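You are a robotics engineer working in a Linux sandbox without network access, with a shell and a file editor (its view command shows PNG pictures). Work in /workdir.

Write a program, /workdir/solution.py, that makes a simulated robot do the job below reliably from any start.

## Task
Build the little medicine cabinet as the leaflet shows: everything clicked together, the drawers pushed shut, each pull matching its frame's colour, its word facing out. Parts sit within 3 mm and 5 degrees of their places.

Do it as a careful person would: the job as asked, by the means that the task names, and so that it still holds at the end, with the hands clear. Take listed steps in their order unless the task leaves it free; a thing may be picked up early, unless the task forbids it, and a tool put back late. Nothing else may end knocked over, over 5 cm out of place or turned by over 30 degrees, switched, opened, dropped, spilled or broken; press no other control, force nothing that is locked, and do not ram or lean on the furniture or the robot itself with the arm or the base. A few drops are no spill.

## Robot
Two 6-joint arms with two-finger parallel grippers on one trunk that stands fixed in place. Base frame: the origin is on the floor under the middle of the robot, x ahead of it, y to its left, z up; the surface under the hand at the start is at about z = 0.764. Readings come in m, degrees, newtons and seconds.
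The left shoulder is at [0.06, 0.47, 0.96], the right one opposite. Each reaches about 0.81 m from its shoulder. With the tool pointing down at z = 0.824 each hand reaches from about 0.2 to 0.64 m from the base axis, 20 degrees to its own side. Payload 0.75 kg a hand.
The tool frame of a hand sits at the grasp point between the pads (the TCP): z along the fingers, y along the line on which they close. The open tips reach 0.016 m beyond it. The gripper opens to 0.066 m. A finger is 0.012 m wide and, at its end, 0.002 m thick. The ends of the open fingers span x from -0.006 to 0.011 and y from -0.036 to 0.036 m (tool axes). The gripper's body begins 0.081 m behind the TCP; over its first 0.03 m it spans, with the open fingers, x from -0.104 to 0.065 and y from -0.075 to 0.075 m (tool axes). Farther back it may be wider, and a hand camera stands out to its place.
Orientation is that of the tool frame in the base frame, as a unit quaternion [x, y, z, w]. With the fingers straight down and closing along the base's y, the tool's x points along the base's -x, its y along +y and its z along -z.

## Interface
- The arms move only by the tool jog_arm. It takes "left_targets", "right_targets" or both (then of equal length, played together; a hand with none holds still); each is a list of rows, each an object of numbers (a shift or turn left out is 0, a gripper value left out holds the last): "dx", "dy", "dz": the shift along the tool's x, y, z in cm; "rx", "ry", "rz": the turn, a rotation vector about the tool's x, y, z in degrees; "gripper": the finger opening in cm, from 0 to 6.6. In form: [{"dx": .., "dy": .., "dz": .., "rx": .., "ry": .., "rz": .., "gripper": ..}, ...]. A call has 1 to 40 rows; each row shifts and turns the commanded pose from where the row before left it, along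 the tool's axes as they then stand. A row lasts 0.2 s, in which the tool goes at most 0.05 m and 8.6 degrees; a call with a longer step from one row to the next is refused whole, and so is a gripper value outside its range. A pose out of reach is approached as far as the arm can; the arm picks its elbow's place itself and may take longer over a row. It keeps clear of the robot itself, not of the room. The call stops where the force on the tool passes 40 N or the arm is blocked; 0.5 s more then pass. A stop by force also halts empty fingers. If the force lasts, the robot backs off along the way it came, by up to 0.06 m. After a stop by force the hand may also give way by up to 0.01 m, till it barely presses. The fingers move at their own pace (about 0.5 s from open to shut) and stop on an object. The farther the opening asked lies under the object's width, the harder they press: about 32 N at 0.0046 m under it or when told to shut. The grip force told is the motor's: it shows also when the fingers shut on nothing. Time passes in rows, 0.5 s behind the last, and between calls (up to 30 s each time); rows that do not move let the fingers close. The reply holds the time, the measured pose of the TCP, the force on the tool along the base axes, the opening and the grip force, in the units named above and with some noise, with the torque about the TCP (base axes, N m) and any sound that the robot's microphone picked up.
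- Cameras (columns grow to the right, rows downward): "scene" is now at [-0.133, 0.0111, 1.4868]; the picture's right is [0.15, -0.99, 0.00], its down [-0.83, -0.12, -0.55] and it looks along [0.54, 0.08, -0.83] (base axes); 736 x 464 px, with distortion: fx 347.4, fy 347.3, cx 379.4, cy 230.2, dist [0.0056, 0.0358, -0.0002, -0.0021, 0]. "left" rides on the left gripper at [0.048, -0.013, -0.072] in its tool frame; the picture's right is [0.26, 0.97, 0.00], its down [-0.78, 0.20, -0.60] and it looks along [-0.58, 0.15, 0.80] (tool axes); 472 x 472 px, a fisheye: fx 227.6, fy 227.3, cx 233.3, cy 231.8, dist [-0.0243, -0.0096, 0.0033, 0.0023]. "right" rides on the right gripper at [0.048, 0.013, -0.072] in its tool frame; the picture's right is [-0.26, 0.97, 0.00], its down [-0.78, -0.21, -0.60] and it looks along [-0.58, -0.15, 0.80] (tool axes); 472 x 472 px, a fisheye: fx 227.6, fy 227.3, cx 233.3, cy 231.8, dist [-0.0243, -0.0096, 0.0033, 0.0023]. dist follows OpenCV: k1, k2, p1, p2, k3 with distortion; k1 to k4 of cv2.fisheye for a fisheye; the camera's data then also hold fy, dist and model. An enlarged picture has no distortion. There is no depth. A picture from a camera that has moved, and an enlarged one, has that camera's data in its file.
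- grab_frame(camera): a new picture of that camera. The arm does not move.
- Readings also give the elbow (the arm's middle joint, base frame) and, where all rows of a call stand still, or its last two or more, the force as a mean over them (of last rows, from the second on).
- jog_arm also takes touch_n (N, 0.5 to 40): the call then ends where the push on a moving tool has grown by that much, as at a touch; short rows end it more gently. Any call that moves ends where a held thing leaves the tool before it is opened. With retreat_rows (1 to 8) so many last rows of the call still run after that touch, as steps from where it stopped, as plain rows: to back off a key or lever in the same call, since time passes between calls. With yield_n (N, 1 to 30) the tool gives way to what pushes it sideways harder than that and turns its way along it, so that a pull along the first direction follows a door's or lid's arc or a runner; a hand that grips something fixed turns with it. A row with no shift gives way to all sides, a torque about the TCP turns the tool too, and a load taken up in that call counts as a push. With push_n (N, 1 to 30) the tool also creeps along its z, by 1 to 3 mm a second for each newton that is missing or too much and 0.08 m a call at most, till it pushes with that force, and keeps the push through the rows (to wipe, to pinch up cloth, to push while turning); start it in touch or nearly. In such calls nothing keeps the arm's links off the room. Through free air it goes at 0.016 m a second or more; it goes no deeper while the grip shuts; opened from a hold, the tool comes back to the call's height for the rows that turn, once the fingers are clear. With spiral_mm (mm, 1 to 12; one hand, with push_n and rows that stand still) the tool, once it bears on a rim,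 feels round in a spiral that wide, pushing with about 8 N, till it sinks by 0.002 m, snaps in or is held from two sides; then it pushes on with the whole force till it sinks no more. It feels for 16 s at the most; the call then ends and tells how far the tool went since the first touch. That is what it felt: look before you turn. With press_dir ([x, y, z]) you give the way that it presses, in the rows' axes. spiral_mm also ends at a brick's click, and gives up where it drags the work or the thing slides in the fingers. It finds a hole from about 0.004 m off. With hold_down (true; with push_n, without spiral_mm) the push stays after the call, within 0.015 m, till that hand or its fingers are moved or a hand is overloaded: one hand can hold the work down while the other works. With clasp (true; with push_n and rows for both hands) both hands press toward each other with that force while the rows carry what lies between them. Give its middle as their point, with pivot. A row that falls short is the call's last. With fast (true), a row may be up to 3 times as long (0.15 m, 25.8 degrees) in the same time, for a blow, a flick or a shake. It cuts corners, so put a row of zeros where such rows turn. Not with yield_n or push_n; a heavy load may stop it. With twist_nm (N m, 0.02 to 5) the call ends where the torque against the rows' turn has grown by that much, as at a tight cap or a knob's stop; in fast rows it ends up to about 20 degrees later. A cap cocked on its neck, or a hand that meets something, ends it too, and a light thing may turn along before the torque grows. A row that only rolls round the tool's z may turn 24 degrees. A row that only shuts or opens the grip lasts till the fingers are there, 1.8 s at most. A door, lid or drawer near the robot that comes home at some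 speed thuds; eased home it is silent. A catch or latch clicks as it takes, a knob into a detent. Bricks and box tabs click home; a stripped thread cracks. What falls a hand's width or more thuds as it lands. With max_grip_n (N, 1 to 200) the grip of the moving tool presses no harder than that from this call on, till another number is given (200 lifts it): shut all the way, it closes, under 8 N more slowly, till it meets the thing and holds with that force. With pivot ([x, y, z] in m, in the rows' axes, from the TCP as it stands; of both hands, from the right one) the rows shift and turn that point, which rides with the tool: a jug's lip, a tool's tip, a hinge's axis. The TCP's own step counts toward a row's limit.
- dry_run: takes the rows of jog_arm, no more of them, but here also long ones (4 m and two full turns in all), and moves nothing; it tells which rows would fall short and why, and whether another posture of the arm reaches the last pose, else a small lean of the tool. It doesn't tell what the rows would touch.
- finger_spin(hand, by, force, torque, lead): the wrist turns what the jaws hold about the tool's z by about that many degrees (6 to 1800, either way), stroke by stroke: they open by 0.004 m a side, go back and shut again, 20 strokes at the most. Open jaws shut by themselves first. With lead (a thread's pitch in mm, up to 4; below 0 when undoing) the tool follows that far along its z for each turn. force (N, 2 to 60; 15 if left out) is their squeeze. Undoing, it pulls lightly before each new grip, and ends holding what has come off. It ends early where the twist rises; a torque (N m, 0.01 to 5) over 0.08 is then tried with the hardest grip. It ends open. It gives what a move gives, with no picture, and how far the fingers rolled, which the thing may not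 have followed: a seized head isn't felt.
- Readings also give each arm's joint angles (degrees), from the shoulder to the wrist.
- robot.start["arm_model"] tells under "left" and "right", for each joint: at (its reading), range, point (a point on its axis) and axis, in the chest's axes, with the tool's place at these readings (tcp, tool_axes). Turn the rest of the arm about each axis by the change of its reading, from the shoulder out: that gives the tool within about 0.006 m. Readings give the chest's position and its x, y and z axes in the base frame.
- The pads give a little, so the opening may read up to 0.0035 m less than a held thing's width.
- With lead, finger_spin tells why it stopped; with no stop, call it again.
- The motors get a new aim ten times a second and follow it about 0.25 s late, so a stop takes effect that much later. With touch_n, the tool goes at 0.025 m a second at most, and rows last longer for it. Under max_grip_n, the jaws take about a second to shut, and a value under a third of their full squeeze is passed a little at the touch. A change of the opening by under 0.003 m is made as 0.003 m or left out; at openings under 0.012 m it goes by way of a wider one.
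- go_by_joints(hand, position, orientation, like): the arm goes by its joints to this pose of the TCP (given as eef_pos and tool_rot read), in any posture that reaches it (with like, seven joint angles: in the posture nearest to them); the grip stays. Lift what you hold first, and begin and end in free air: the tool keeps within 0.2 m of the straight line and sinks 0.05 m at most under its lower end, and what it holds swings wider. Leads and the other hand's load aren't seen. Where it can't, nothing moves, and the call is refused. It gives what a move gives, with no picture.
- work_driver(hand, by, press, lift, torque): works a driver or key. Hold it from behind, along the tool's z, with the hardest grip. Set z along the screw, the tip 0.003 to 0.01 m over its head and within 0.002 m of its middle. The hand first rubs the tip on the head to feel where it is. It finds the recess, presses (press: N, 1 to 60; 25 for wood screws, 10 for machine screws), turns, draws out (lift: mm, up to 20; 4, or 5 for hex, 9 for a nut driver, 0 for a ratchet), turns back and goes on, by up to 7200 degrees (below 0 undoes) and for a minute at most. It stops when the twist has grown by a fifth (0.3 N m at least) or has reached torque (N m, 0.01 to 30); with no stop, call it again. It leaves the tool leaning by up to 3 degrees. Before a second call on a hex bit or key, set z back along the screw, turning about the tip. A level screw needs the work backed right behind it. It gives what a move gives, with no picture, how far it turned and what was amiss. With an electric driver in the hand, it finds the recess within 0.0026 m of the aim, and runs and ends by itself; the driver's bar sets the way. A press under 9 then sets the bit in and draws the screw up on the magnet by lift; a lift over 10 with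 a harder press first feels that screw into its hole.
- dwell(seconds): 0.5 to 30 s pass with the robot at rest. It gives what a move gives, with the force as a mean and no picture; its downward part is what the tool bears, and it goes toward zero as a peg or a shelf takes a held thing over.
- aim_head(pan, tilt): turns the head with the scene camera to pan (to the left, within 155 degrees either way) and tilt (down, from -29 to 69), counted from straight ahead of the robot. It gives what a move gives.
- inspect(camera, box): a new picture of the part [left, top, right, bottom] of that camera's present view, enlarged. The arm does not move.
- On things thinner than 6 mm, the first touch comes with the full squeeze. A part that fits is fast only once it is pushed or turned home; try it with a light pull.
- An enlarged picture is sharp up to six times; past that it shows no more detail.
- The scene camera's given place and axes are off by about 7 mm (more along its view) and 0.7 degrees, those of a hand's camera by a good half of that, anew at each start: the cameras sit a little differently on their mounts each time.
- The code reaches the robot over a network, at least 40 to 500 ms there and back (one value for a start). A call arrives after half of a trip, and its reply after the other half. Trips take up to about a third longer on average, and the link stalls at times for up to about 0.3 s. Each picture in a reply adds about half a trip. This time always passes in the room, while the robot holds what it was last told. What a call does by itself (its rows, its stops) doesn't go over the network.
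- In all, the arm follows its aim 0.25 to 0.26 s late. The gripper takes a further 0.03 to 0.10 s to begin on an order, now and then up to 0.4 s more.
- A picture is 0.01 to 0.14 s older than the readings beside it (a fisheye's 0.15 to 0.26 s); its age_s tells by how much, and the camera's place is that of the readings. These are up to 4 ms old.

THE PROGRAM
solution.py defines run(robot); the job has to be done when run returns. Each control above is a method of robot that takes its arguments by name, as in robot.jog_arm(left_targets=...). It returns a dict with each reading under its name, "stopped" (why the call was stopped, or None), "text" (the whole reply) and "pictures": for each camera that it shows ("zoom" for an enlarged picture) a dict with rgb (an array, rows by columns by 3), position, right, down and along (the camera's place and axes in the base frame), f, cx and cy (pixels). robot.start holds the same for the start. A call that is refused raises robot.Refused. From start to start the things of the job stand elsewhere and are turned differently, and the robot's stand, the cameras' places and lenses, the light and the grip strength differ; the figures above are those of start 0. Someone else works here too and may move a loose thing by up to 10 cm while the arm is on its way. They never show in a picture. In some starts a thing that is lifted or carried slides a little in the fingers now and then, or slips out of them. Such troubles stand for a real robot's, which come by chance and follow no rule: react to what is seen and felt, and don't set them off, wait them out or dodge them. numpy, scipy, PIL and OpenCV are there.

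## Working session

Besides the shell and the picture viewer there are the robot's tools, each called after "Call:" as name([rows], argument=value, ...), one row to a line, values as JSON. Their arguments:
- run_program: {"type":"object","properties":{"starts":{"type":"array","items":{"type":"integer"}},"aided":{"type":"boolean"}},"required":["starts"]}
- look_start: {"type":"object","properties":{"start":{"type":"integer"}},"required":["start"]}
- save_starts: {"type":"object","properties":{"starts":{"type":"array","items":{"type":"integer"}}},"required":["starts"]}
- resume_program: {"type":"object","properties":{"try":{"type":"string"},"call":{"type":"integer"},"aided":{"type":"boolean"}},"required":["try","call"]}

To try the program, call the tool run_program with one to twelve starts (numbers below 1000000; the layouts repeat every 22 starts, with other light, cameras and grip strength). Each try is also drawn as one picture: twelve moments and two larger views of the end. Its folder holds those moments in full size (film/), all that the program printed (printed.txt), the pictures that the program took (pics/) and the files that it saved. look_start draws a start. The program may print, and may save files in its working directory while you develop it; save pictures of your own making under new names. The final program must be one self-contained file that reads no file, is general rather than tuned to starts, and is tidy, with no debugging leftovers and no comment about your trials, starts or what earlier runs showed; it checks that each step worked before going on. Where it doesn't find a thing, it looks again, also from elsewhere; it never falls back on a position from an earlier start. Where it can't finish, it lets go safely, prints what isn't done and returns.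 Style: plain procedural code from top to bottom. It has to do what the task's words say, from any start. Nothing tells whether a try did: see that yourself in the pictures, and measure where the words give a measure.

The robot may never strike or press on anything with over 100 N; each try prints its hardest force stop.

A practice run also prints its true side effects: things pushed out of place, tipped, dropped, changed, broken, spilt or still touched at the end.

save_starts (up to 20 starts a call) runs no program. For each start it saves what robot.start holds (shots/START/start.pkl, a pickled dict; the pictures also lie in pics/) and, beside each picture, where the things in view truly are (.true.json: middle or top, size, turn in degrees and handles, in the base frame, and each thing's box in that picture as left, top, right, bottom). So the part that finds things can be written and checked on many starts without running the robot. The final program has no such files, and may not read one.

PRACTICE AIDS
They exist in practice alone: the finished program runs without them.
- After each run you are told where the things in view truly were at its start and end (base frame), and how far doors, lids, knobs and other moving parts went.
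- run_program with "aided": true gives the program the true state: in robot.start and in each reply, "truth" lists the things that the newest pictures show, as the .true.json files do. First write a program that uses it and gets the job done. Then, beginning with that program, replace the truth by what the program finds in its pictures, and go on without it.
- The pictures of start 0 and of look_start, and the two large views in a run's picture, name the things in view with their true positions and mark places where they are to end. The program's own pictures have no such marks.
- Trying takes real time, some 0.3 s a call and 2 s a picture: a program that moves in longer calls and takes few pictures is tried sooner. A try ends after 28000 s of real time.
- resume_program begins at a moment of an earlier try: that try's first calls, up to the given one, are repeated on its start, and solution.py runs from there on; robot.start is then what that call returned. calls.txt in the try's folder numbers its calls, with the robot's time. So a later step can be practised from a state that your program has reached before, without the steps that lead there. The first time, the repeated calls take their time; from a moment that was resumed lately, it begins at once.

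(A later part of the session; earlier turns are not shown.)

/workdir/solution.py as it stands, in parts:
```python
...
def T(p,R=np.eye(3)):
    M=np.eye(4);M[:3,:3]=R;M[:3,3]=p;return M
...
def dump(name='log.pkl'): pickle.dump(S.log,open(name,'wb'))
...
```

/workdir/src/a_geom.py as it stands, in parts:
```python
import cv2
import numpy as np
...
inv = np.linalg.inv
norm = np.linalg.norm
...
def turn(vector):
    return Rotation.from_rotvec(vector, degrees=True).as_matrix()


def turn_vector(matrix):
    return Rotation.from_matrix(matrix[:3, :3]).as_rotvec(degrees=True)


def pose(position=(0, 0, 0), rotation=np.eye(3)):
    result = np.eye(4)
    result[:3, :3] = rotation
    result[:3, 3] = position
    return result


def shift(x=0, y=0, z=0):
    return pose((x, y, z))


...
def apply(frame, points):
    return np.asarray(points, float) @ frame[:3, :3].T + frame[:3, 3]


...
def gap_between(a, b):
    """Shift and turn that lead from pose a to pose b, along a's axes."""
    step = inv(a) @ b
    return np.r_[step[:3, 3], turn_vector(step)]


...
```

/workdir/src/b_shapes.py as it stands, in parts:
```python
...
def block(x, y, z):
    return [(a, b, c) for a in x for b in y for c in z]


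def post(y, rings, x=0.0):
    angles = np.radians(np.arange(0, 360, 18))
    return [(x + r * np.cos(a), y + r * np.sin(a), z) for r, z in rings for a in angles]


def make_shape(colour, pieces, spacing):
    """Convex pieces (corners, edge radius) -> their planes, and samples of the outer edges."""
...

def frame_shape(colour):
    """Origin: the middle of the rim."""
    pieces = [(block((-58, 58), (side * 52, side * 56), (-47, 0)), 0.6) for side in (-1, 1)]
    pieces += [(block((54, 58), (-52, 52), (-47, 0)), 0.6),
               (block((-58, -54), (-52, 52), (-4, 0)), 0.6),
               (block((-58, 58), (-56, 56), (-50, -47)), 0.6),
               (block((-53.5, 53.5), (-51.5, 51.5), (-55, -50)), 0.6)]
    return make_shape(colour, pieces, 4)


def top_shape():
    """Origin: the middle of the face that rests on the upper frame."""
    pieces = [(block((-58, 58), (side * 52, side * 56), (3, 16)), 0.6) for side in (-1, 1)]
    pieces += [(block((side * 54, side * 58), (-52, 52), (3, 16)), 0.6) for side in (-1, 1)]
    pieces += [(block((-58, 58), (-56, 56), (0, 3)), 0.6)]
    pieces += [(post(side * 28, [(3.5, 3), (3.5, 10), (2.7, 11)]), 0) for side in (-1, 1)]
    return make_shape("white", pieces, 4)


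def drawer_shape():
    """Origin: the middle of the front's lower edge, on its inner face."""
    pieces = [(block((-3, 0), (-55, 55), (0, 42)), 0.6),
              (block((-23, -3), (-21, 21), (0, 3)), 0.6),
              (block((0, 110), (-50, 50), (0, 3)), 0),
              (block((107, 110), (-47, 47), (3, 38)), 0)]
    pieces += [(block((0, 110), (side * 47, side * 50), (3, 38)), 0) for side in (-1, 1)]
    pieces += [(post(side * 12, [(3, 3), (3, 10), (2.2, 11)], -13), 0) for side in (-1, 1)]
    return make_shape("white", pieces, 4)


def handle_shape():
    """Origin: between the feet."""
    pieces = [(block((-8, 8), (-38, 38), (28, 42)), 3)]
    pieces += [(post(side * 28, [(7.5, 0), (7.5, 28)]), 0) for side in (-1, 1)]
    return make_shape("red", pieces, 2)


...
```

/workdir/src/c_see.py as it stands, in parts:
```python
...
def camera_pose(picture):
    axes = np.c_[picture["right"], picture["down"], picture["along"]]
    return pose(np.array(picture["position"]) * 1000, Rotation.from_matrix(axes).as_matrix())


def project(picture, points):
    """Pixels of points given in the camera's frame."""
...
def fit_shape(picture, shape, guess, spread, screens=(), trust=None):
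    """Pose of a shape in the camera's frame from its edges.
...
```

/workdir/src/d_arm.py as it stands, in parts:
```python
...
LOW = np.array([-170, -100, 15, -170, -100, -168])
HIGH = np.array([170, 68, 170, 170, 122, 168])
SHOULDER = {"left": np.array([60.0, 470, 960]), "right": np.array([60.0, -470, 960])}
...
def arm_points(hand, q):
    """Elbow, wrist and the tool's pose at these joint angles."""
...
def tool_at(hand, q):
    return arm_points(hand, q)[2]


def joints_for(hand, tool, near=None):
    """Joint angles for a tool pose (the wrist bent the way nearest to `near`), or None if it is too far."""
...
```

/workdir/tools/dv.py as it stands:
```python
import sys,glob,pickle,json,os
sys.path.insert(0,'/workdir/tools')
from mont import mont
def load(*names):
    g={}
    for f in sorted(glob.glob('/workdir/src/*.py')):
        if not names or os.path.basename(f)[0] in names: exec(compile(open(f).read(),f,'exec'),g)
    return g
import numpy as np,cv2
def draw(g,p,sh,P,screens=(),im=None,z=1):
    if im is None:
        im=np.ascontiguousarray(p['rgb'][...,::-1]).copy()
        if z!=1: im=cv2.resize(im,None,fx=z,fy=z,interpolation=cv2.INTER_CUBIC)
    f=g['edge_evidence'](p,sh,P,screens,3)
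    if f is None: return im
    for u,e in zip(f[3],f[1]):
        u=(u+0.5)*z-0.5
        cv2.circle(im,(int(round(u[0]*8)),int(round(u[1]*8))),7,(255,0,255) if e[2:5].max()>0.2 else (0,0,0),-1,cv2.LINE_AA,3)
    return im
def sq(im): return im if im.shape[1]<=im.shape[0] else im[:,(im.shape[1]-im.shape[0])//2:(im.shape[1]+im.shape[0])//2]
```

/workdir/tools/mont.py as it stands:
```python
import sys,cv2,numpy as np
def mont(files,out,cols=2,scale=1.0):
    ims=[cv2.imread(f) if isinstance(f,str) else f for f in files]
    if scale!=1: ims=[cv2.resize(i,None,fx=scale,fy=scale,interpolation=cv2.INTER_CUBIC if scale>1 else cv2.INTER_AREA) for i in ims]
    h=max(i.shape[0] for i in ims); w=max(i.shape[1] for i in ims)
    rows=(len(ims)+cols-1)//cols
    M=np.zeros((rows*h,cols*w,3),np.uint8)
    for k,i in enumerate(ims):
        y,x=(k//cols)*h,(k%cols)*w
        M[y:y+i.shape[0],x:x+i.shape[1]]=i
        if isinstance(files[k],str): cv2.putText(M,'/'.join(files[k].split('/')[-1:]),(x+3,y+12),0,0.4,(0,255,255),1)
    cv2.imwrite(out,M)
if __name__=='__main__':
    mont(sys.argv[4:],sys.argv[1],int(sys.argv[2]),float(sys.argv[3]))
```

```bash
cd /workdir; cat >> src/d_arm.py <<'E'

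def jacobian(hand, q):
    """Shift (mm) and turn (degrees) of the tool along the base axes for each degree of each joint."""
    here = tool_at(hand, q)
    moved = [tool_at(hand, q + 0.01 * step) for step in np.eye(6)]
    return 100 * np.array([np.r_[(m - here)[:3, 3], turn_vector(m @ inv(here))] for m in moved]).T

E
python3 - <<'E'
import sys;sys.path.insert(0,'tools')
from dv import *
globals().update(load())
np.set_printoptions(precision=2,suppress=True,linewidth=150)
D=[]
for run in('005','006','007'):
  L=pickle.load(open(f'runs/{run}_start0/log.pkl','rb'))
  h='left'
  for r in L[:62]:
        if h+'_eef_pos' not in r: continue
        M=pose(np.array(r[h+'_eef_pos'])*1000,Rotation.from_quat(r[h+'_tool_rot']).as_matrix())
        C=r['cmd'][h].copy();C[:3,3]*=1000
        q=np.delete(r[h+'_joint angles'],2)*np.array([-1,1,1,-1,1,-1])
        J=jacobian(h,q);tau=J[:3].T@r[h+'_wrist_force']/1000*57.3+J[3:].T@r[h+'_torque']
        D.append(np.r_[joints_for(h,M,q)-joints_for(h,C,q),tau])
D=np.array(D)
for j in range(6):
    k=np.polyfit(D[:,j],D[:,6+j],1);print(j,'Nm/deg, off',k,'Nm/rad',k[0]*57.3,np.corrcoef(D[:,j],D[:,6+j])[0,1],D[:,6+j].std())
E
cat > src/e_move.py <<'E'

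# ---------------------------------------------------------------- moving

class Stuck(Exception):
    """A step of the job cannot be done."""


state = SimpleNamespace()


def take_readings(reply):
    state.reply = reply
    for hand in SHOULDER:
        if hand + "_eef_pos" in reply:
            axes = Rotation.from_quat(reply[hand + "_tool_rot"]).as_matrix()
            state.read[hand] = pose(np.array(reply[hand + "_eef_pos"]) * 1000, axes)
            state.gap[hand] = reply[hand + "_finger_gap"] * 1000
            state.force[hand] = np.array(reply[hand + "_wrist_force"])
            state.torque[hand] = np.array(reply[hand + "_torque"])
    return reply


def begin(robot):
    state.robot, state.read, state.gap, state.force, state.torque = robot, {}, {}, {}, {}
    take_readings(robot.start)
    state.aim = {hand: joints_for(hand, state.read[hand]) for hand in SHOULDER}


def joints_read(hand):
    q = joints_for(hand, state.read[hand], state.aim[hand])
    return state.aim[hand].copy() if q is None else q


def within_limits(q):
    return q is not None and (q >= LOW).all() and (q <= HIGH).all()


def straight_path(hand, start, goal, step=35, angle=7):
    """Joint angles along a straight line of the tool between two sets of joint angles."""
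    a, b = tool_at(hand, start), tool_at(hand, goal)
    count = int(np.ceil(max(norm((b - a)[:3, 3]) / step, np.abs(goal - start).max() / angle, 1)))
    path = []
    for s in np.arange(1, count + 1) / count:
        between = start + s * (goal - start)
        q = joints_for(hand, pose(a[:3, 3] + s * (b - a)[:3, 3], tool_at(hand, between)[:3, :3]), between)
        if not within_limits(q) or np.abs(q - between).max() > 45:
            return joint_path(hand, start, goal, step, angle)
        path.append(q)
    return path


def joint_path(hand, start, goal, step=35, angle=7):
    length = norm((tool_at(hand, goal) - tool_at(hand, start))[:3, 3])
    count = int(np.ceil(max(length / step, np.abs(goal - start).max() / angle, 1)))
    return [start + s * (goal - start) for s in np.arange(1, count + 1) / count]


def follow(hand, path, opening=None, **options):
    """Moves the aim through a list of joint angles. Returns why it was stopped, or None."""
    rows, aims = [], []
    last = state.aim[hand]
    for q in path:
        size = gap_between(tool_at(hand, last), tool_at(hand, q))
        count = int(max(norm(size[:3]) / 44, norm(size[3:]) / 7.8)) + 1
        for part in np.linspace(last, q, count + 1)[1:]:
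            step = gap_between(tool_at(hand, aims[-1] if aims else last), tool_at(hand, part))
            rows.append(dict(zip(("dx", "dy", "dz", "rx", "ry", "rz"), map(float, step * (0.1, 0.1, 0.1, 1, 1, 1)))))
            aims.append(part)
        last = q
    if opening is not None:
        rows[0]["gripper"] = opening / 10
    for first in range(0, len(rows), 40):
        reply = take_readings(state.robot.jog_arm(**{hand + "_targets": rows[first:first + 40]}, **options))
        state.aim[hand] = aims[first:first + 40][-1]
        if reply["stopped"]:
            state.aim[hand] = joints_read(hand)
            return reply["stopped"]
    return None


def set_grip(hand, opening, **options):
    return follow(hand, [state.aim[hand]], opening, **options)

E
sed -i 's/^import cv2/from types import SimpleNamespace\n\nimport cv2/' src/a_geom.py
cat > dev.py <<'E'

import pickle as _pk
np.set_printoptions(precision=2,suppress=True,linewidth=170)
LOG=[]
def DOWNR(yaw=0,pitch=0,roll=0): return turn([0,0,yaw])@turn([0,-pitch,0])@turn([roll,0,0])@np.diag([-1.,1,-1])
def dgo(h,P,opening=None,step=35,**o):
    qs=[joints_for(h,P,n) for n in (state.aim[h],None)]
    qs=[q for q in qs if within_limits(q)]
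    assert qs,('unreachable',h,P,joints_for(h,P))
    s=follow(h,straight_path(h,state.aim[h],qs[0],step),opening,**o)
    if s: print('STOP',s)
    return s
def extra(r=None):
    r=r or state.reply
    return ' | '.join(l for l in r['text'].split('\n') if not l.startswith(('time_s','left_','right_','chest','head pan','left joints allow','right joints allow')))
def dpic(c,tag='',box=None):
    r=state.robot.inspect(camera=c,box=[int(round(b)) for b in box]) if box is not None else state.robot.grab_frame(camera=c)
    take_readings(r);p=r['pictures']['zoom' if box is not None else c];state.truth=r.get('truth')
    LOG.append(dict(tag=tag,cam=c,p=dict(p),truth=r.get('truth'),read={h:state.read[h].copy() for h in state.read},aim={h:state.aim[h].copy() for h in state.aim},gap=dict(state.gap)))
    return p
def dcams():
    state.raw={c:dpic(c) for c in('left','right','scene')}
    state.mount={h:inv(state.read[h])@camera_pose(state.raw[h]) for h in SHOULDER}
def dzoom(c,P,size,tag=''):
    p=state.raw[c];C=camera_pose(p) if c=='scene' else state.read[c]@state.mount[c]
    Pc=apply(inv(C),P);u,v=project(p,Pc);h=max(8,size/2*p['f']/norm(Pc));H,W=p['rgb'].shape[:2]
    return dpic(c,tag,[max(0,u-h*W/H),max(0,v-h),min(W,u+h*W/H),min(H,v+h)])
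def dview(h,P,dist,R,size,tag='',opening=None):
    m=state.mount[h];P=np.array(P,float)
    dgo(h,pose(P-R@m[:3,2]*dist-R@m[:3,3],R),opening);return dzoom(h,P,size,tag)
def tr(name): return [t for t in state.reply.get('truth',state.truth) if name in t['name']]
def tp(*names):
    for n in names:
        for t in tr(n): print('   ',t['name'],t['centre'],t['yaw'],t['tilt'])
def dshow(h,tag=''): print(tag,'t=%.1f'%state.reply.get('time_s',-1),state.read[h][:3,3],'dq',joints_read(h)-state.aim[h],'F',state.force[h],'gap %.1f'%state.gap[h],extra())
def dend():
    _pk.dump(LOG,open('log.pkl','wb'));print(' '*1500)
def run(robot):
    try: main(robot)
    except Exception:
        import traceback;traceback.print_exc();print(traceback.format_exc()[-900:])
    dend()
E
cat > e4.py <<'E'
def main(robot):
    begin(robot);h='left'
    dgo('right',pose((350,-280,1050),DOWNR()))
    take_readings(robot.aim_head(pan=14,tilt=45));dcams()
    B=pose((380,220,900),DOWNR());dgo(h,B);q0=state.aim[h].copy()
    sh=frame_shape('blue');W=shift(445,220,829)
    def measure(tag):
        p=dzoom(h,[445,220,800],190,tag)
        if not hasattr(state,'E'): state.E=np.eye(4);sp=(12,3)
        else: sp=(3,1)
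        P,share,cov=fit_shape(p,sh,state.E@inv(camera_pose(p))@W,sp,trust=(20,5))
        state.E=P@inv(inv(camera_pose(p))@W)
        true=W@inv(P)@inv(state.mount[h]);read=camera_pose(p)@inv(state.mount[h])
        print(tag,'%.2f'%share,'read',read[:3,3]-B[:3,3],'hidden',(true-read)[:3,3],turn_vector(true@inv(read)),'dq',joints_read(h)-state.aim[h])
    measure('first')
    for j in range(6):
        for s in(1,-1):
            follow(h,[q0+s*4*np.eye(6)[j]]*2+joint_path(h,q0+s*4*np.eye(6)[j],q0,angle=1));measure(f'j{j}{s:+}')
    up=joints_for(h,shift(0,0,25)@B)-q0;up+=np.array([1.5,0,0,2,0,2]);print(up)
    for ang in(1,0.4):
      for k in range(4):
        q=q0+np.array([0.1,0.1,0.1,0,0,0])*(k//2)
        follow(h,[q+up]*2+joint_path(h,q+up,q,angle=ang));print('rep',ang,k,joints_read(h)-q,(state.read[h]-tool_at(h,q))[:3,3])
    for k in range(6):
        q=q0+np.array([0.3,-0.3,0.3,0.3,0.3,0.3])*(k//2)
        amp=np.array([0.8,2,1.6,1,1,1])*np.array([1,1,-1,1,1,1])
        follow(h,[q+amp*(-1)**(i+k)*(1-i/14) for i in range(15)]);print('dither',k,joints_read(h)-q,(state.read[h]-tool_at(h,q))[:3,3])
    # close-ups
    dview(h,[408,370+48,805],105,DOWNR(-60,0),40,'rear')
    dview(h,[408,370-48,805],105,DOWNR(40,0),40,'rear')
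    dgo(h,pose((400,370,950),DOWNR()))
    dview(h,[408,370,800],150,DOWNR(-90,-30),130,'drawer')
    dgo(h,pose((400,370,950),DOWNR()))
    dgo(h,pose((250,220,900),DOWNR()))
    dview(h,[400,220,800],150,DOWNR(0,35),150,'blue')
    dzoom(h,[387,270,780],30,'bluefoot')
    dzoom(h,[387,270,825],30,'bluefoot')
E
cat > mk.sh <<'E'
#!/bin/bash
cd /workdir; cat $(ls src/*.py | grep -v z_) dev.py "$@" > solution.py; python3 -m py_compile solution.py
E
chmod +x mk.sh; ./mk.sh e4.py
```

```text
0 Nm/deg, off [0.23 0.01] Nm/rad 13.322574437248916 0.2653483622869934 0.1934478556977719
1 Nm/deg, off [0.15 0.13] Nm/rad 8.392315212833836 0.12247452449094579 0.6696218525354047
2 Nm/deg, off [2.71 0.12] Nm/rad 155.54088869065114 0.7736740923500113 1.748253761455766
3 Nm/deg, off [ 0.04 -0.03] Nm/rad 2.280161771076789 0.10174785229434077 0.09129716563650932
4 Nm/deg, off [-0.37  0.05] Nm/rad -21.29794064400494 -0.10318600460184198 1.0327214610415638
5 Nm/deg, off [-0. -0.] Nm/rad -0.15395123952099274 -0.036302662513854764 0.022402203651365388
```

Call:
run_program(starts=[3], aided=true)

```text
start 3: the program ran to its end; ended at 97 s after 58 calls; force stops 0; side effects: none; picture: runs/008_start3/film.png
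truly, at the start (base frame, m): blue drawer frame middle [0.445, 0.22, 0.801], turned -90.0 degrees; small drawer middle [0.34, 0.515, 0.794], turned -90.0 degrees; small drawer middle [0.34, 0.37, 0.794], turned -90.0 degrees; small drawer middle [0.34, 0.07, 0.794], turned -90.0 degrees; green drawer frame middle [0.505, 0.37, 0.8], turned -90.0 degrees; yellow drawer frame middle [0.505, 0.515, 0.8], turned -90.0 degrees; cabinet top middle [0.505, 0.07, 0.783], turned -90.0 degrees; carrying handle middle [0.54, -0.07, 0.794], turned -90.0 degrees; blue drawer pull middle [0.419, -0.043, 0.781], turned -48.0 degrees; green drawer pull middle [0.487, -0.108, 0.781], turned -54.0 degrees; yellow drawer pull middle [0.283, -0.094, 0.781], turned 108.0 degrees; medicine cabinet kit board middle [0.415, 0.22, 0.768], turned -90.0 degrees; medicine cabinet leaflet middle [0.703, 0.21, 0.897], turned -92.0 degrees
truly, at the end (base frame, m): blue drawer frame middle [0.487, 0.185, 0.801], turned -81.0 degrees; small drawer middle [0.34, 0.515, 0.794], turned -90.0 degrees; small drawer middle [0.369, 0.249, 0.794], turned -38.0 degrees; small drawer middle [0.34, 0.07, 0.794], turned -90.0 degrees; green drawer frame middle [0.505, 0.37, 0.8], turned -90.0 degrees; yellow drawer frame middle [0.505, 0.515, 0.8], turned -90.0 degrees; cabinet top middle [0.506, 0.067, 0.783], turned -89.0 degrees; carrying handle middle [0.54, -0.07, 0.794], turned -90.0 degrees; blue drawer pull middle [0.419, -0.043, 0.781], turned -48.0 degrees; green drawer pull middle [0.487, -0.108, 0.781], turned -54.0 degrees; yellow drawer pull middle [0.283, -0.094, 0.781], turned 108.0 degrees; medicine cabinet kit board middle [0.415, 0.22, 0.768], turned -90.0 degrees; yellow t-shirt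 middle [0.377, -0.427, 0.775], its own corners (two of the hem, then the upper outer ends) [[0.486, -0.4, 0.777], [0.485, -0.475, 0.772], [0.406, -0.494, 0.773], [0.406, -0.364, 0.775]], the middle of its top edge [0.488, -0.423, 0.773], 29% lying open; medicine cabinet leaflet middle [0.703, 0.21, 0.897], turned -92.0 degrees; right tool box catch middle [0.638, -0.427, 0.896], turned to 0.0 degrees (shut 0.0, open 100.0)
truly, parts that move: right tool box catch turns from 0 (shut) to 100 (open) degrees: 0 at the start, 0 to 0 on the way, 0 at the end
77] [ 0.91 -1.97 -1.38] dq [-0.04  0.05 -0.27  0.26  0.11 -0.16]
[ 1.5  -1.93 -2.38  2.    4.3   2.  ]
rep 1 0 [ 0.16 -0.02 -0.63  0.49  0.27  0.17] [3.8 0.4 3.1]
rep 1 1 [ 0.27 -0.26 -0.45  0.29  0.19 -0.08] [3.5 0.9 4. ]
rep 1 2 [ 0.12 -0.25 -0.4   0.59  0.14 -0.28] [3.31 0.82 3.68]
rep 1 3 [ 0.34 -0.26 -0.32  0.41  0.09  0.03] [3.71 1.82 3.38]
rep 0.4 0 [ 0.13 -0.31 -0.36  0.47  0.13 -0.19] [3.  0.7 3.9]
rep 0.4 1 [ 0.43 -0.23 -0.1   0.19 -0.27  0.46] [3.6 1.8 2.1]
rep 0.4 2 [ 0.21  0.   -0.29  0.54  0.03  0.18] [3.21 1.52 1.38]
rep 0.4 3 [ 0.16 -0.21 -0.1   0.52 -0.11  0.14] [2.61 1.42 1.98]
dither 0 [ 0.07  0.76  0.02  0.35 -0.25 -0.09] [ 0.9  1.3 -5.5]
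dither 1 [ 0.05  0.71  0.04  0.33 -0.37 -0.21] [ 1.1  0.9 -5.2]
dither 2 [-0.04  0.48  0.33  0.25 -0.44 -0.18] [-0.42  0.96 -4.92]
dither 3 [ 0.1   0.34  0.26  0.13 -0.46 -0.09] [ 0.48  1.06 -3.62]
dither 4 [ 0.02  0.52  0.39  0.21 -0.38  0.11] [-0.71  1.53 -5.44]
dither 5 [ 0.09  0.55 -0.01  0.08 -0.25  0.02] [ 0.79  0.53 -3.84]
```

```bash
cd /workdir; head -13 runs/008_start3/printed.txt; python3 tools/mont.py out/a.png 3 1 $(ls runs/008_start3/pics/*zoom.png | tail -6)
```

```text
first 0.78 read [ 1.13 -1.87  4.5 ] hidden [ 1.24 -5.26 -1.99] [ 0.78 -1.96 -1.5 ] dq [-0.28 -0.37 -0.58  0.39  0.51 -0.33]
j0+1 0.78 read [ 2.96 -0.21  3.41] hidden [ 1.62 -5.49 -2.85] [ 0.76 -1.98 -1.51] dq [ 0.18 -0.09 -0.6   0.11  0.19 -0.21]
j0-1 0.78 read [ 1.01 -0.95  1.41] hidden [ 1.17 -5.57 -2.9 ] [ 0.77 -2.   -1.55] dq [-0.13 -0.13 -0.12  0.22 -0.18 -0.11]
j1+1 0.79 read [-0.73  1.62 -7.34] hidden [ 1.05 -5.4  -3.71] [ 0.91 -1.91 -1.56] dq [-0.03  1.18 -0.16  0.28  0.34  0.08]
j1-1 0.78 read [0.56 0.39 1.76] hidden [ 1.59 -5.56 -2.51] [ 0.74 -2.04 -1.53] dq [-0.08 -0.21 -0.13  0.34  0.14 -0.11]
j2+1 0.78 read [-0.92  2.01 -0.22] hidden [ 1.22 -5.48 -2.99] [ 0.87 -1.95 -1.54] dq [-0.02 -0.18  0.25  0.3   0.14 -0.04]
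j2-1 0.78 read [ 2.34 -0.39  1.77] hidden [ 1.76 -5.82 -2.66] [ 0.75 -2.03 -1.54] dq [ 0.05  0.02 -0.46  0.21  0.   -0.16]
j3+1 0.77 read [1.83 0.43 1.49] hidden [ 1.53 -5.17 -2.88] [ 0.85 -2.04 -1.56] dq [-0.03 -0.02 -0.32  0.62  0.2  -0.3 ]
j3-1 0.78 read [ 1.28 -0.15  1.02] hidden [ 1.33 -5.8  -2.74] [ 0.77 -1.99 -1.51] dq [-0.01  0.06 -0.33  0.16  0.09 -0.08]
j4+1 0.78 read [1.27 0.02 0.92] hidden [ 1.29 -5.57 -2.69] [ 0.82 -1.95 -1.51] dq [-0.03  0.09 -0.35  0.26  0.15 -0.14]
j4-1 0.77 read [ 1.94 -0.05  0.89] hidden [ 1.63 -5.86 -2.77] [ 0.72 -2.08 -1.53] dq [ 0.04  0.08 -0.36  0.24  0.    0.05]
j5+1 0.78 read [1.84 0.07 0.87] hidden [ 1.38 -5.71 -2.89] [ 0.77 -2.01 -1.53] dq [ 0.    0.09 -0.34  0.34  0.06  0.08]
j5-1 0.77 read [ 1.5  -0.21  0.64] hidden [ 1.1  -5.06 -2.77] [ 0.91 -1.97 -1.38] dq [-0.04  0.05 -0.27  0.26  0.11 -0.16]
```

View /workdir/out/a.png

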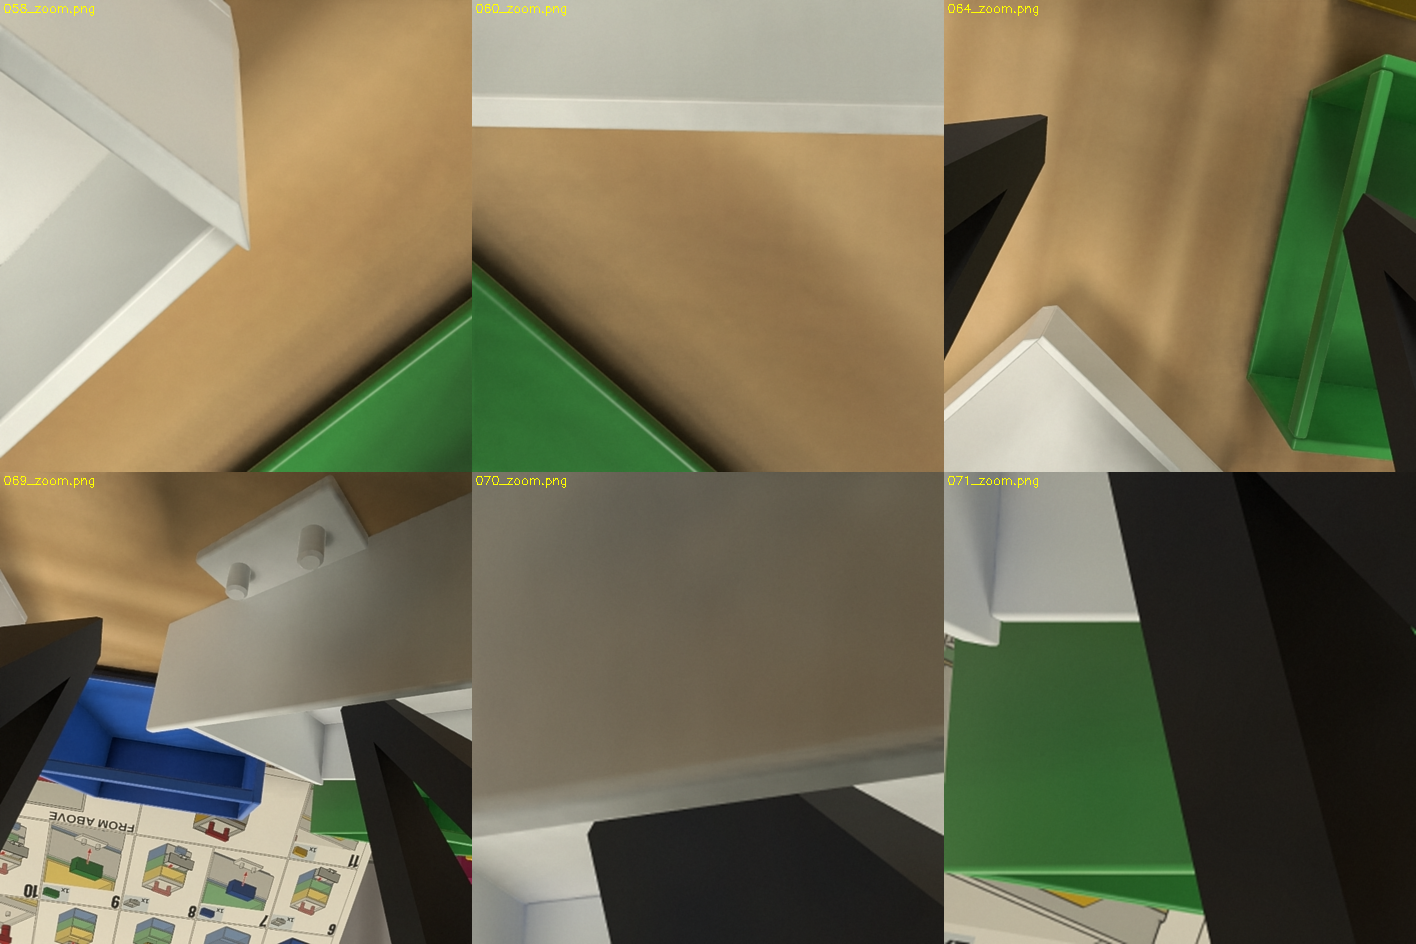

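```bash
cd /workdir
python3 - <<'E'
import re
s=open('src/b_shapes.py').read()
a=s.index('def frame_shape');b=s.index('def top_shape')
s=s[:a]+'''def frame_shape(colour):
    """Origin: the middle of the rim."""
    pieces = [(block((-58, 58), (side * 52, side * 56), (-46.5, 0)), 0.6) for side in (-1, 1)]
    pieces += [(block((54, 58), (-52, 52), (-46.5, 0)), 0.6),
               (block((-58, -54), (-52, 52), (-5, 0)), 0.6),
               (block((-58, 58), (-56, 56), (-50, -46.5)), 0.6)]
    return make_shape(colour, pieces, 4)


'''+s[b:]
a=s.index('def drawer_shape');b=s.index('def handle_shape')
s=s[:a]+'''def drawer_shape():
    """Origin: the middle of the front's lower edge, on its inner face."""
    pieces = [(block((-3, 0), (-55, 55), (0, 42)), 0.6),
              (block((-23, -3), (-20, 20), (0, 3)), 0.6),
              (block((0, 106), (-47.5, 47.5), (0, 3)), 0),
              (block((105, 108), (-47.5, 47.5), (3, 36)), 0)]
    pieces += [(block((0, 106), (side * 47.5, side * 50.5), (0, 38)) + block([110], [side * 47.5], (0, 38)), 0) for side in (-1, 1)]
    pieces += [(post(side * 11, [(3, 3), (3, 10), (2.2, 11)], -13), 0) for side in (-1, 1)]
    return make_shape("white", pieces, 4)


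'''+s[b:]
open('src/b_shapes.py','w').write(s)
E
python3 tools/shapefit.py blue green drawer top handle pull | cut -c1-900| sed 's/\] \[.*//'
```

```text
blue share 0.90 0.18s [-7.3 -2.8 -0.2 -1.8  0.7  2.9
blue share 0.92 0.16s [ 2.3  5.   5.4 -2.3  0.2  3.3
blue share 0.97 0.17s [ 5.4  0.1  6.1 -2.1  0.1  2.7
blue share 0.87 0.18s [-8.9 -6.2 -0.1 -1.9  0.7  2.9
blue share 0.98 0.16s [-6.2 -0.1  4.9 -1.1  0.5  2. 
blue share 0.79 0.25s [ 3.9  6.2  0.4 -0.1 -0.6 -0.1
x(-52,-46.5)-0.1+0.5 n86; x(52,-46.5)+0.2-0.3 n73; y(-58,-46.5)-0.2-0.3 n59; y(-58,-5)-0.0-0.5 n56; y(-54,0)-0.1+0.3 n96; y(54,0)+0.1-0.4 n120; z(-58,52)+0.3-0.1 n15; z(54,52)+0.2-0.3 n28
green share 0.91 0.19s [-1.1  0.2  2.4 -2.  -0.6  3.2
green share 0.93 0.19s [ 3.7  6.   5.7 -2.  -0.4  2.9
green share 0.95 0.18s [ 6.7  1.5  4.9 -2.1 -0.6  2.8
green share 0.90 0.17s [-7.4 -6.  -0.  -1.9  0.1  3.2
green share 0.97 0.12s [-4.8 -0.8  3.5 -1.6 -0.1  1.7
green share 0.95 0.21s [ 4.5  6.6 -0.1 -0.1 -0.5 -0.1
x(-52,-46.5)-0.1+0.5 n70; x(52,-46.5)+0.3-0.3 n67; y(-58,-46.5)-0.2-0.4 n61; y(-58,-5)-0.1-0.3 n60; y(54,0)+0.1-0.3 n121
drawer share 0.77 0.23s [-11.4  -2.6   2.5  -1.7   0.4   3.4
drawer share 0.71 0.22s [ 4.3  1.6  5.  -2.8 -0.3  3.2
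drawer share 0.86 0.14s [ 7.3 -1.6  5.4 -2.5 -0.4  2.8
drawer share 0.67 0.14s [-10.2 -12.4   3.4  -1.1   1.5   3.5
drawer share 0.78 0.19s [-5.2 -5.7  5.7 -1.3  0.   2.5
drawer share 0.68 0.26s [ 1.8  4.3  3.7  0.6 -0.7 -0.3
x(-50.5,38)+0.0-0.4 n113; x(-47.5,3)-0.4+0.5 n76; x(-47.5,38)-0.1-0.6 n85; x(-20,3)+0.1+0.8 n15; x(20,3)-0.2+0.4 n17; x(47.5,3)+0.6-0.4 n58; y(-23,0)+0.6+0.1 n10; y(-23,3)+0.3+0.5 n26; y(-15.9,10)-0.5+0.3 n6; y(-15.1,11)-0.2+0.3 n7; y(-3,0)-0.2+0.5 n35; y(-3,42)-0.1-0.3 n83; y(0,3)+0.4+0.5 n33; y(0,42)-0.0+0.4 n101; y(105,3)+0.9+1.5 n49; y(105,36)+0.3-0.4 n63; z(-3,-55)-0.2+0.2 n25; z(0,-55)+0.4+0.3 n11; z(0,55)+0.1-0.5 n14; z(105,-47.5)+0.9-0.0 n14; z(105,47.5)+0.6-0.2 n13
top share 0.85 0.19s [-4.5 -0.9  4.1 -1.9  0.9  2.5
top share 0.80 0.19s [ 2.1  4.3  7.2 -2.4  1.   2.5
top share 0.82 0.17s [ 2.9 -0.3  7.4 -2.1  0.6  2.3
top share 0.91 0.18s [-5.   0.5  5.1 -1.6  0.8  2.6
x(-52,3)-0.3-0.6 n47; x(56,0)+0.2+0.4 n78; y(-3.4,3)-0.4-0.2 n11; y(-3.4,10)+0.2+0.4 n6; y(-2.6,11)-0.5-0.3 n8; y(2.6,11)+0.4+0.5 n6; y(3.4,10)+0.2+0.3 n3
handle share 0.66 0.11s [  2.5  -2.5 -10.3  -1.8   2.4   1.6
handle share 0.66 0.09s [  2.2   1.6 -10.2  -1.5   2.1   3.4
handle share 0.69 0.11s [ 0.1 -5.  -6.6 -4.5 -1.3  1.9
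handle share 0.78 0.13s [ 4.4  1.9 -6.1 -2.3  3.4  2.4
x(-38,42)+0.0+0.3 n16; y(-8,28)+0.9-0.3 n96; z(-8,38)+0.7+0.3 n12
pull share 0.94 0.13s [-7.5 -0.4  0.8  2.   1.3 -2.4
pull share 0.85 0.11s [-5.7 -1.4 -1.2  3.4  1.6 -2.8
pull share 0.84 0.11s [-7.6 -0.2  0.9  3.2 -3.1 -0.7
pull share 0.78 0.14s [-6.4  2.3  1.8  4.1 -3.7 -1.8
pull share 0.81 0.14s [-7.8  1.1  3.5  2.3  2.  -1.3
z(-8,21)-0.2-0.3 n41
```

```bash
cd /workdir; cat > tools/hidden.py <<'E'
import sys,time;sys.path.insert(0,'tools')
from dv import *
g=load();globals().update(g)
from scipy.optimize import least_squares
np.set_printoptions(precision=2,suppress=True,linewidth=170)
L=pickle.load(open('runs/007_start0/log.pkl','rb'))
place={'blue':(frame_shape('blue'),shift(445,220,829)),'green':(frame_shape('green'),shift(505,370,828)),'top':(top_shape(),shift(505,70,778))}
h='left';obs=[]
for r in L:
    if 'left_joint angles' in r: q=np.delete(r[h+'_joint angles'],2)*np.array([-1,1,1,-1,1,-1]);M=pose(np.array(r[h+'_eef_pos'])*1000,Rotation.from_quat(r[h+'_tool_rot']).as_matrix())
    if r['tag'] in place:
        p=r['pictures']['zoom']
        if p['rgb'].shape[1]!=472: continue
        sh,W=place[r['tag']];P,share,cov=fit_shape(p,sh,inv(camera_pose(p))@W,(10,3))
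        obs.append((joints_for(h,M,q),inv(M)@camera_pose(p),W@inv(P)))
mount=obs[0][1];print(mount)
def res(x,mode):
    out=[]
    for q,m,C in obs:
        dq=x[:6].copy()
        e,w,t=arm_points(h,q)
        if mode>0:
            dq[1]+=x[12]*(np.hypot(*(w-SHOULDER[h])[:2])-400)/200
            dq[2]+=x[13]*(np.hypot(*(w-e)[:2])-250)/200
        M=tool_at(h,q+dq)@m@pose(x[6:9],turn(x[9:12]))
        out.append(np.r_[(C-M)[:3,3],turn_vector(C@inv(M))*3])
    return np.r_[np.ravel(out),x[:6]/3,x[6:9]/4,x[9:12]/0.5,x[12:]/2]
for mode in(0,1):
    s=least_squares(res,np.zeros(14),args=(mode,));print(s.x);r=s.fun[:6*len(obs)].reshape(-1,6)/[1,1,1,3,3,3];print(r.std(0))
print(np.c_[[o[0] for o in obs],r])
E
python3 tools/hidden.py
```

```text
[[  0.26  -0.78  -0.58  48.07]
 [  0.97   0.21   0.15 -12.48]
 [  0.    -0.6    0.8  -72.08]
 [  0.     0.     0.     1.  ]]
[-0.74  0.5  -0.14  2.04  0.2   1.29 -0.33  4.49  2.65  0.14 -0.    0.04  0.    0.  ]
[1.44 1.5  0.55 0.18 0.19 0.31]
[-0.74  0.28 -0.08  2.03  0.55  1.3  -0.28  3.43  4.17  0.14  0.01  0.05  0.4  -2.1 ]
[1.33 1.48 0.39 0.18 0.2  0.32]
[[ -41.31   15.56  100.25    0.58   64.8   -41.22    0.15    2.22    0.79    0.02   -0.07    0.01]
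 [ -22.86    8.23  115.31   -8.84   50.6    52.21    1.43   -1.4     0.23    0.34   -0.02   -0.01]
 [ -22.99   20.77   91.78    0.45   67.42   96.17   -0.28    0.36   -0.84    0.02    0.17    0.15]
 [ -41.94   30.3    76.5     0.56   73.75 -101.95    2.17   -0.69    0.13    0.18    0.12   -0.27]
 [ -33.89   35.92   65.78   -5.56  102.76  -14.25    0.15   -1.03   -0.24   -0.35   -0.18    0.4 ]
 [ -18.1    11.27  106.44    0.21   62.84  -18.08   -3.42   -0.46   -0.04    0.11    0.46   -0.22]
 [   2.14   12.33  108.59  -11.     56.53   77.66   -0.04   -1.55    0.13    0.16   -0.13    0.26]
 [  -2.25   25.51   84.13   -0.3    70.59  117.18   -0.01   -1.02    0.49    0.06    0.23   -0.05]
 [ -22.59   24.8    86.64    0.15   69.32  -82.75    1.16   -0.81    0.11    0.03    0.01   -0.38]
 [ -15.93   33.96   68.87    1.5   101.97    3.64   -0.31   -2.03    0.3     0.02   -0.17    0.66]
 [ -44.66   38.04   65.92    0.35   76.95   -4.76    0.01    2.82   -0.49    0.01   -0.02   -0.  ]
 [ -34.47   33.6    79.47   -7.31   61.37   48.47   -0.87   -1.83   -0.12    0.3    -0.38    0.41]
 [ -34.39   49.83   44.16    0.45   86.44   84.81    1.64    0.23    0.22    0.02    0.16   -0.1 ]
 [ -43.66   51.87   38.75    1.83   99.69    6.11    1.37    1.73   -0.2    -0.24   -0.09   -0.58]]
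```

```bash
cd /workdir; cat > e5.py <<'E'
def main(robot):
    begin(robot)
    dgo('right',pose((330,-130,1000),DOWNR(30,-15)));dgo('left',pose((340,300,1000),DOWNR(-30,-15)))
    dcams()
    for h in SHOULDER:
        for g in(66,40,14):
            set_grip(h,g);set_grip(h,g)
            dpic(h,'fing',[110,110,362,362])
            if h=='left':
              for s in(-1,1): dzoom(h,apply(state.read[h],[2,s*g/2,8]),45,'tip')
E
./mk.sh e5.py
```

```text
(no output)
```

Call:
run_program(starts=[1])

```text
start 1: the program ran to its end; ended at 21 s after 29 calls; force stops 0; side effects: none; picture: runs/009_start1/film.png
truly, at the start (base frame, m): blue drawer frame middle [0.443, 0.213, 0.801], turned -90.0 degrees; small drawer middle [0.339, 0.508, 0.794], turned -90.0 degrees; small drawer middle [0.338, 0.363, 0.794], turned -90.0 degrees; small drawer middle [0.338, 0.063, 0.794], turned -90.0 degrees; green drawer frame middle [0.503, 0.363, 0.8], turned -90.0 degrees; yellow drawer frame middle [0.503, 0.508, 0.8], turned -90.0 degrees; cabinet top middle [0.503, 0.063, 0.783], turned -90.0 degrees; carrying handle middle [0.538, -0.077, 0.794], turned -90.0 degrees; blue drawer pull middle [0.373, -0.124, 0.781], turned 134.0 degrees; green drawer pull middle [0.373, -0.023, 0.781], turned -29.0 degrees; yellow drawer pull middle [0.278, -0.112, 0.781], turned 81.0 degrees; medicine cabinet kit board middle [0.413, 0.213, 0.768], turned -90.0 degrees; medicine cabinet leaflet middle [0.7, 0.235, 0.897], turned -91.0 degrees
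truly, at the end (base frame, m): blue drawer frame middle [0.443, 0.213, 0.801], turned -90.0 degrees; small drawer middle [0.339, 0.508, 0.794], turned -90.0 degrees; small drawer middle [0.338, 0.363, 0.794], turned -90.0 degrees; small drawer middle [0.338, 0.063, 0.794], turned -90.0 degrees; green drawer frame middle [0.503, 0.363, 0.8], turned -90.0 degrees; yellow drawer frame middle [0.503, 0.508, 0.8], turned -90.0 degrees; cabinet top middle [0.503, 0.063, 0.783], turned -90.0 degrees; carrying handle middle [0.538, -0.077, 0.794], turned -90.0 degrees; blue drawer pull middle [0.373, -0.124, 0.781], turned 134.0 degrees; green drawer pull middle [0.373, -0.023, 0.781], turned -29.0 degrees; yellow drawer pull middle [0.278, -0.112, 0.781], turned 81.0 degrees; medicine cabinet kit board middle [0.413, 0.213, 0.768], turned -90.0 degrees; yellow t-shirt middle [0.377, -0.427, 0.775], its own corners (two of the hem, then the upper outer ends) [[0.486, -0.4, 0.777], [0.485, -0.475, 0.772], [0.406, -0.494, 0.773], [0.406, -0.364, 0.775]], the middle of its top edge [0.488, -0.423, 0.773], 29% lying open; medicine cabinet leaflet middle [0.7, 0.235, 0.897], turned -91.0 degrees; right tool box catch middle [0.638, -0.427, 0.896], turned to 0.0 degrees (shut 0.0, open 100.0)
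truly, parts that move: right tool box catch turns from 0 (shut) to 100 (open) degrees: 0 at the start, 0 to 0 on the way, 0 at the end
```

```bash
cd /workdir; python3 - <<'E'
import sys;sys.path.insert(0,'tools')
from dv import *
globals().update(load())
L=pickle.load(open('runs/009_start1/log.pkl','rb'))
ims=[]
for r in L[3:12]:
    p=r['p'];im=np.uint8((p['rgb'][...,::-1]/255.)**0.55*255).copy();h=r['cam'];C=inv(camera_pose(p))@r['read'][h];g=r['gap'][h]/2
    for s in(-1,1):
      for P in[(-6,s*g,16),(6,s*g,16),(0,s*g,16),(6,s*g,0),(-6,s*g,0)]:
        u=project(p,apply(C,P));cv2.circle(im,(int(u[0]),int(u[1])),2,(0,0,255),-1)
    ims.append(im)
mont([ims[i] for i in(0,1,2,3,4,5,6,7,8)],'out/a.png',3,0.85)
E
```

```text
(no output)
```

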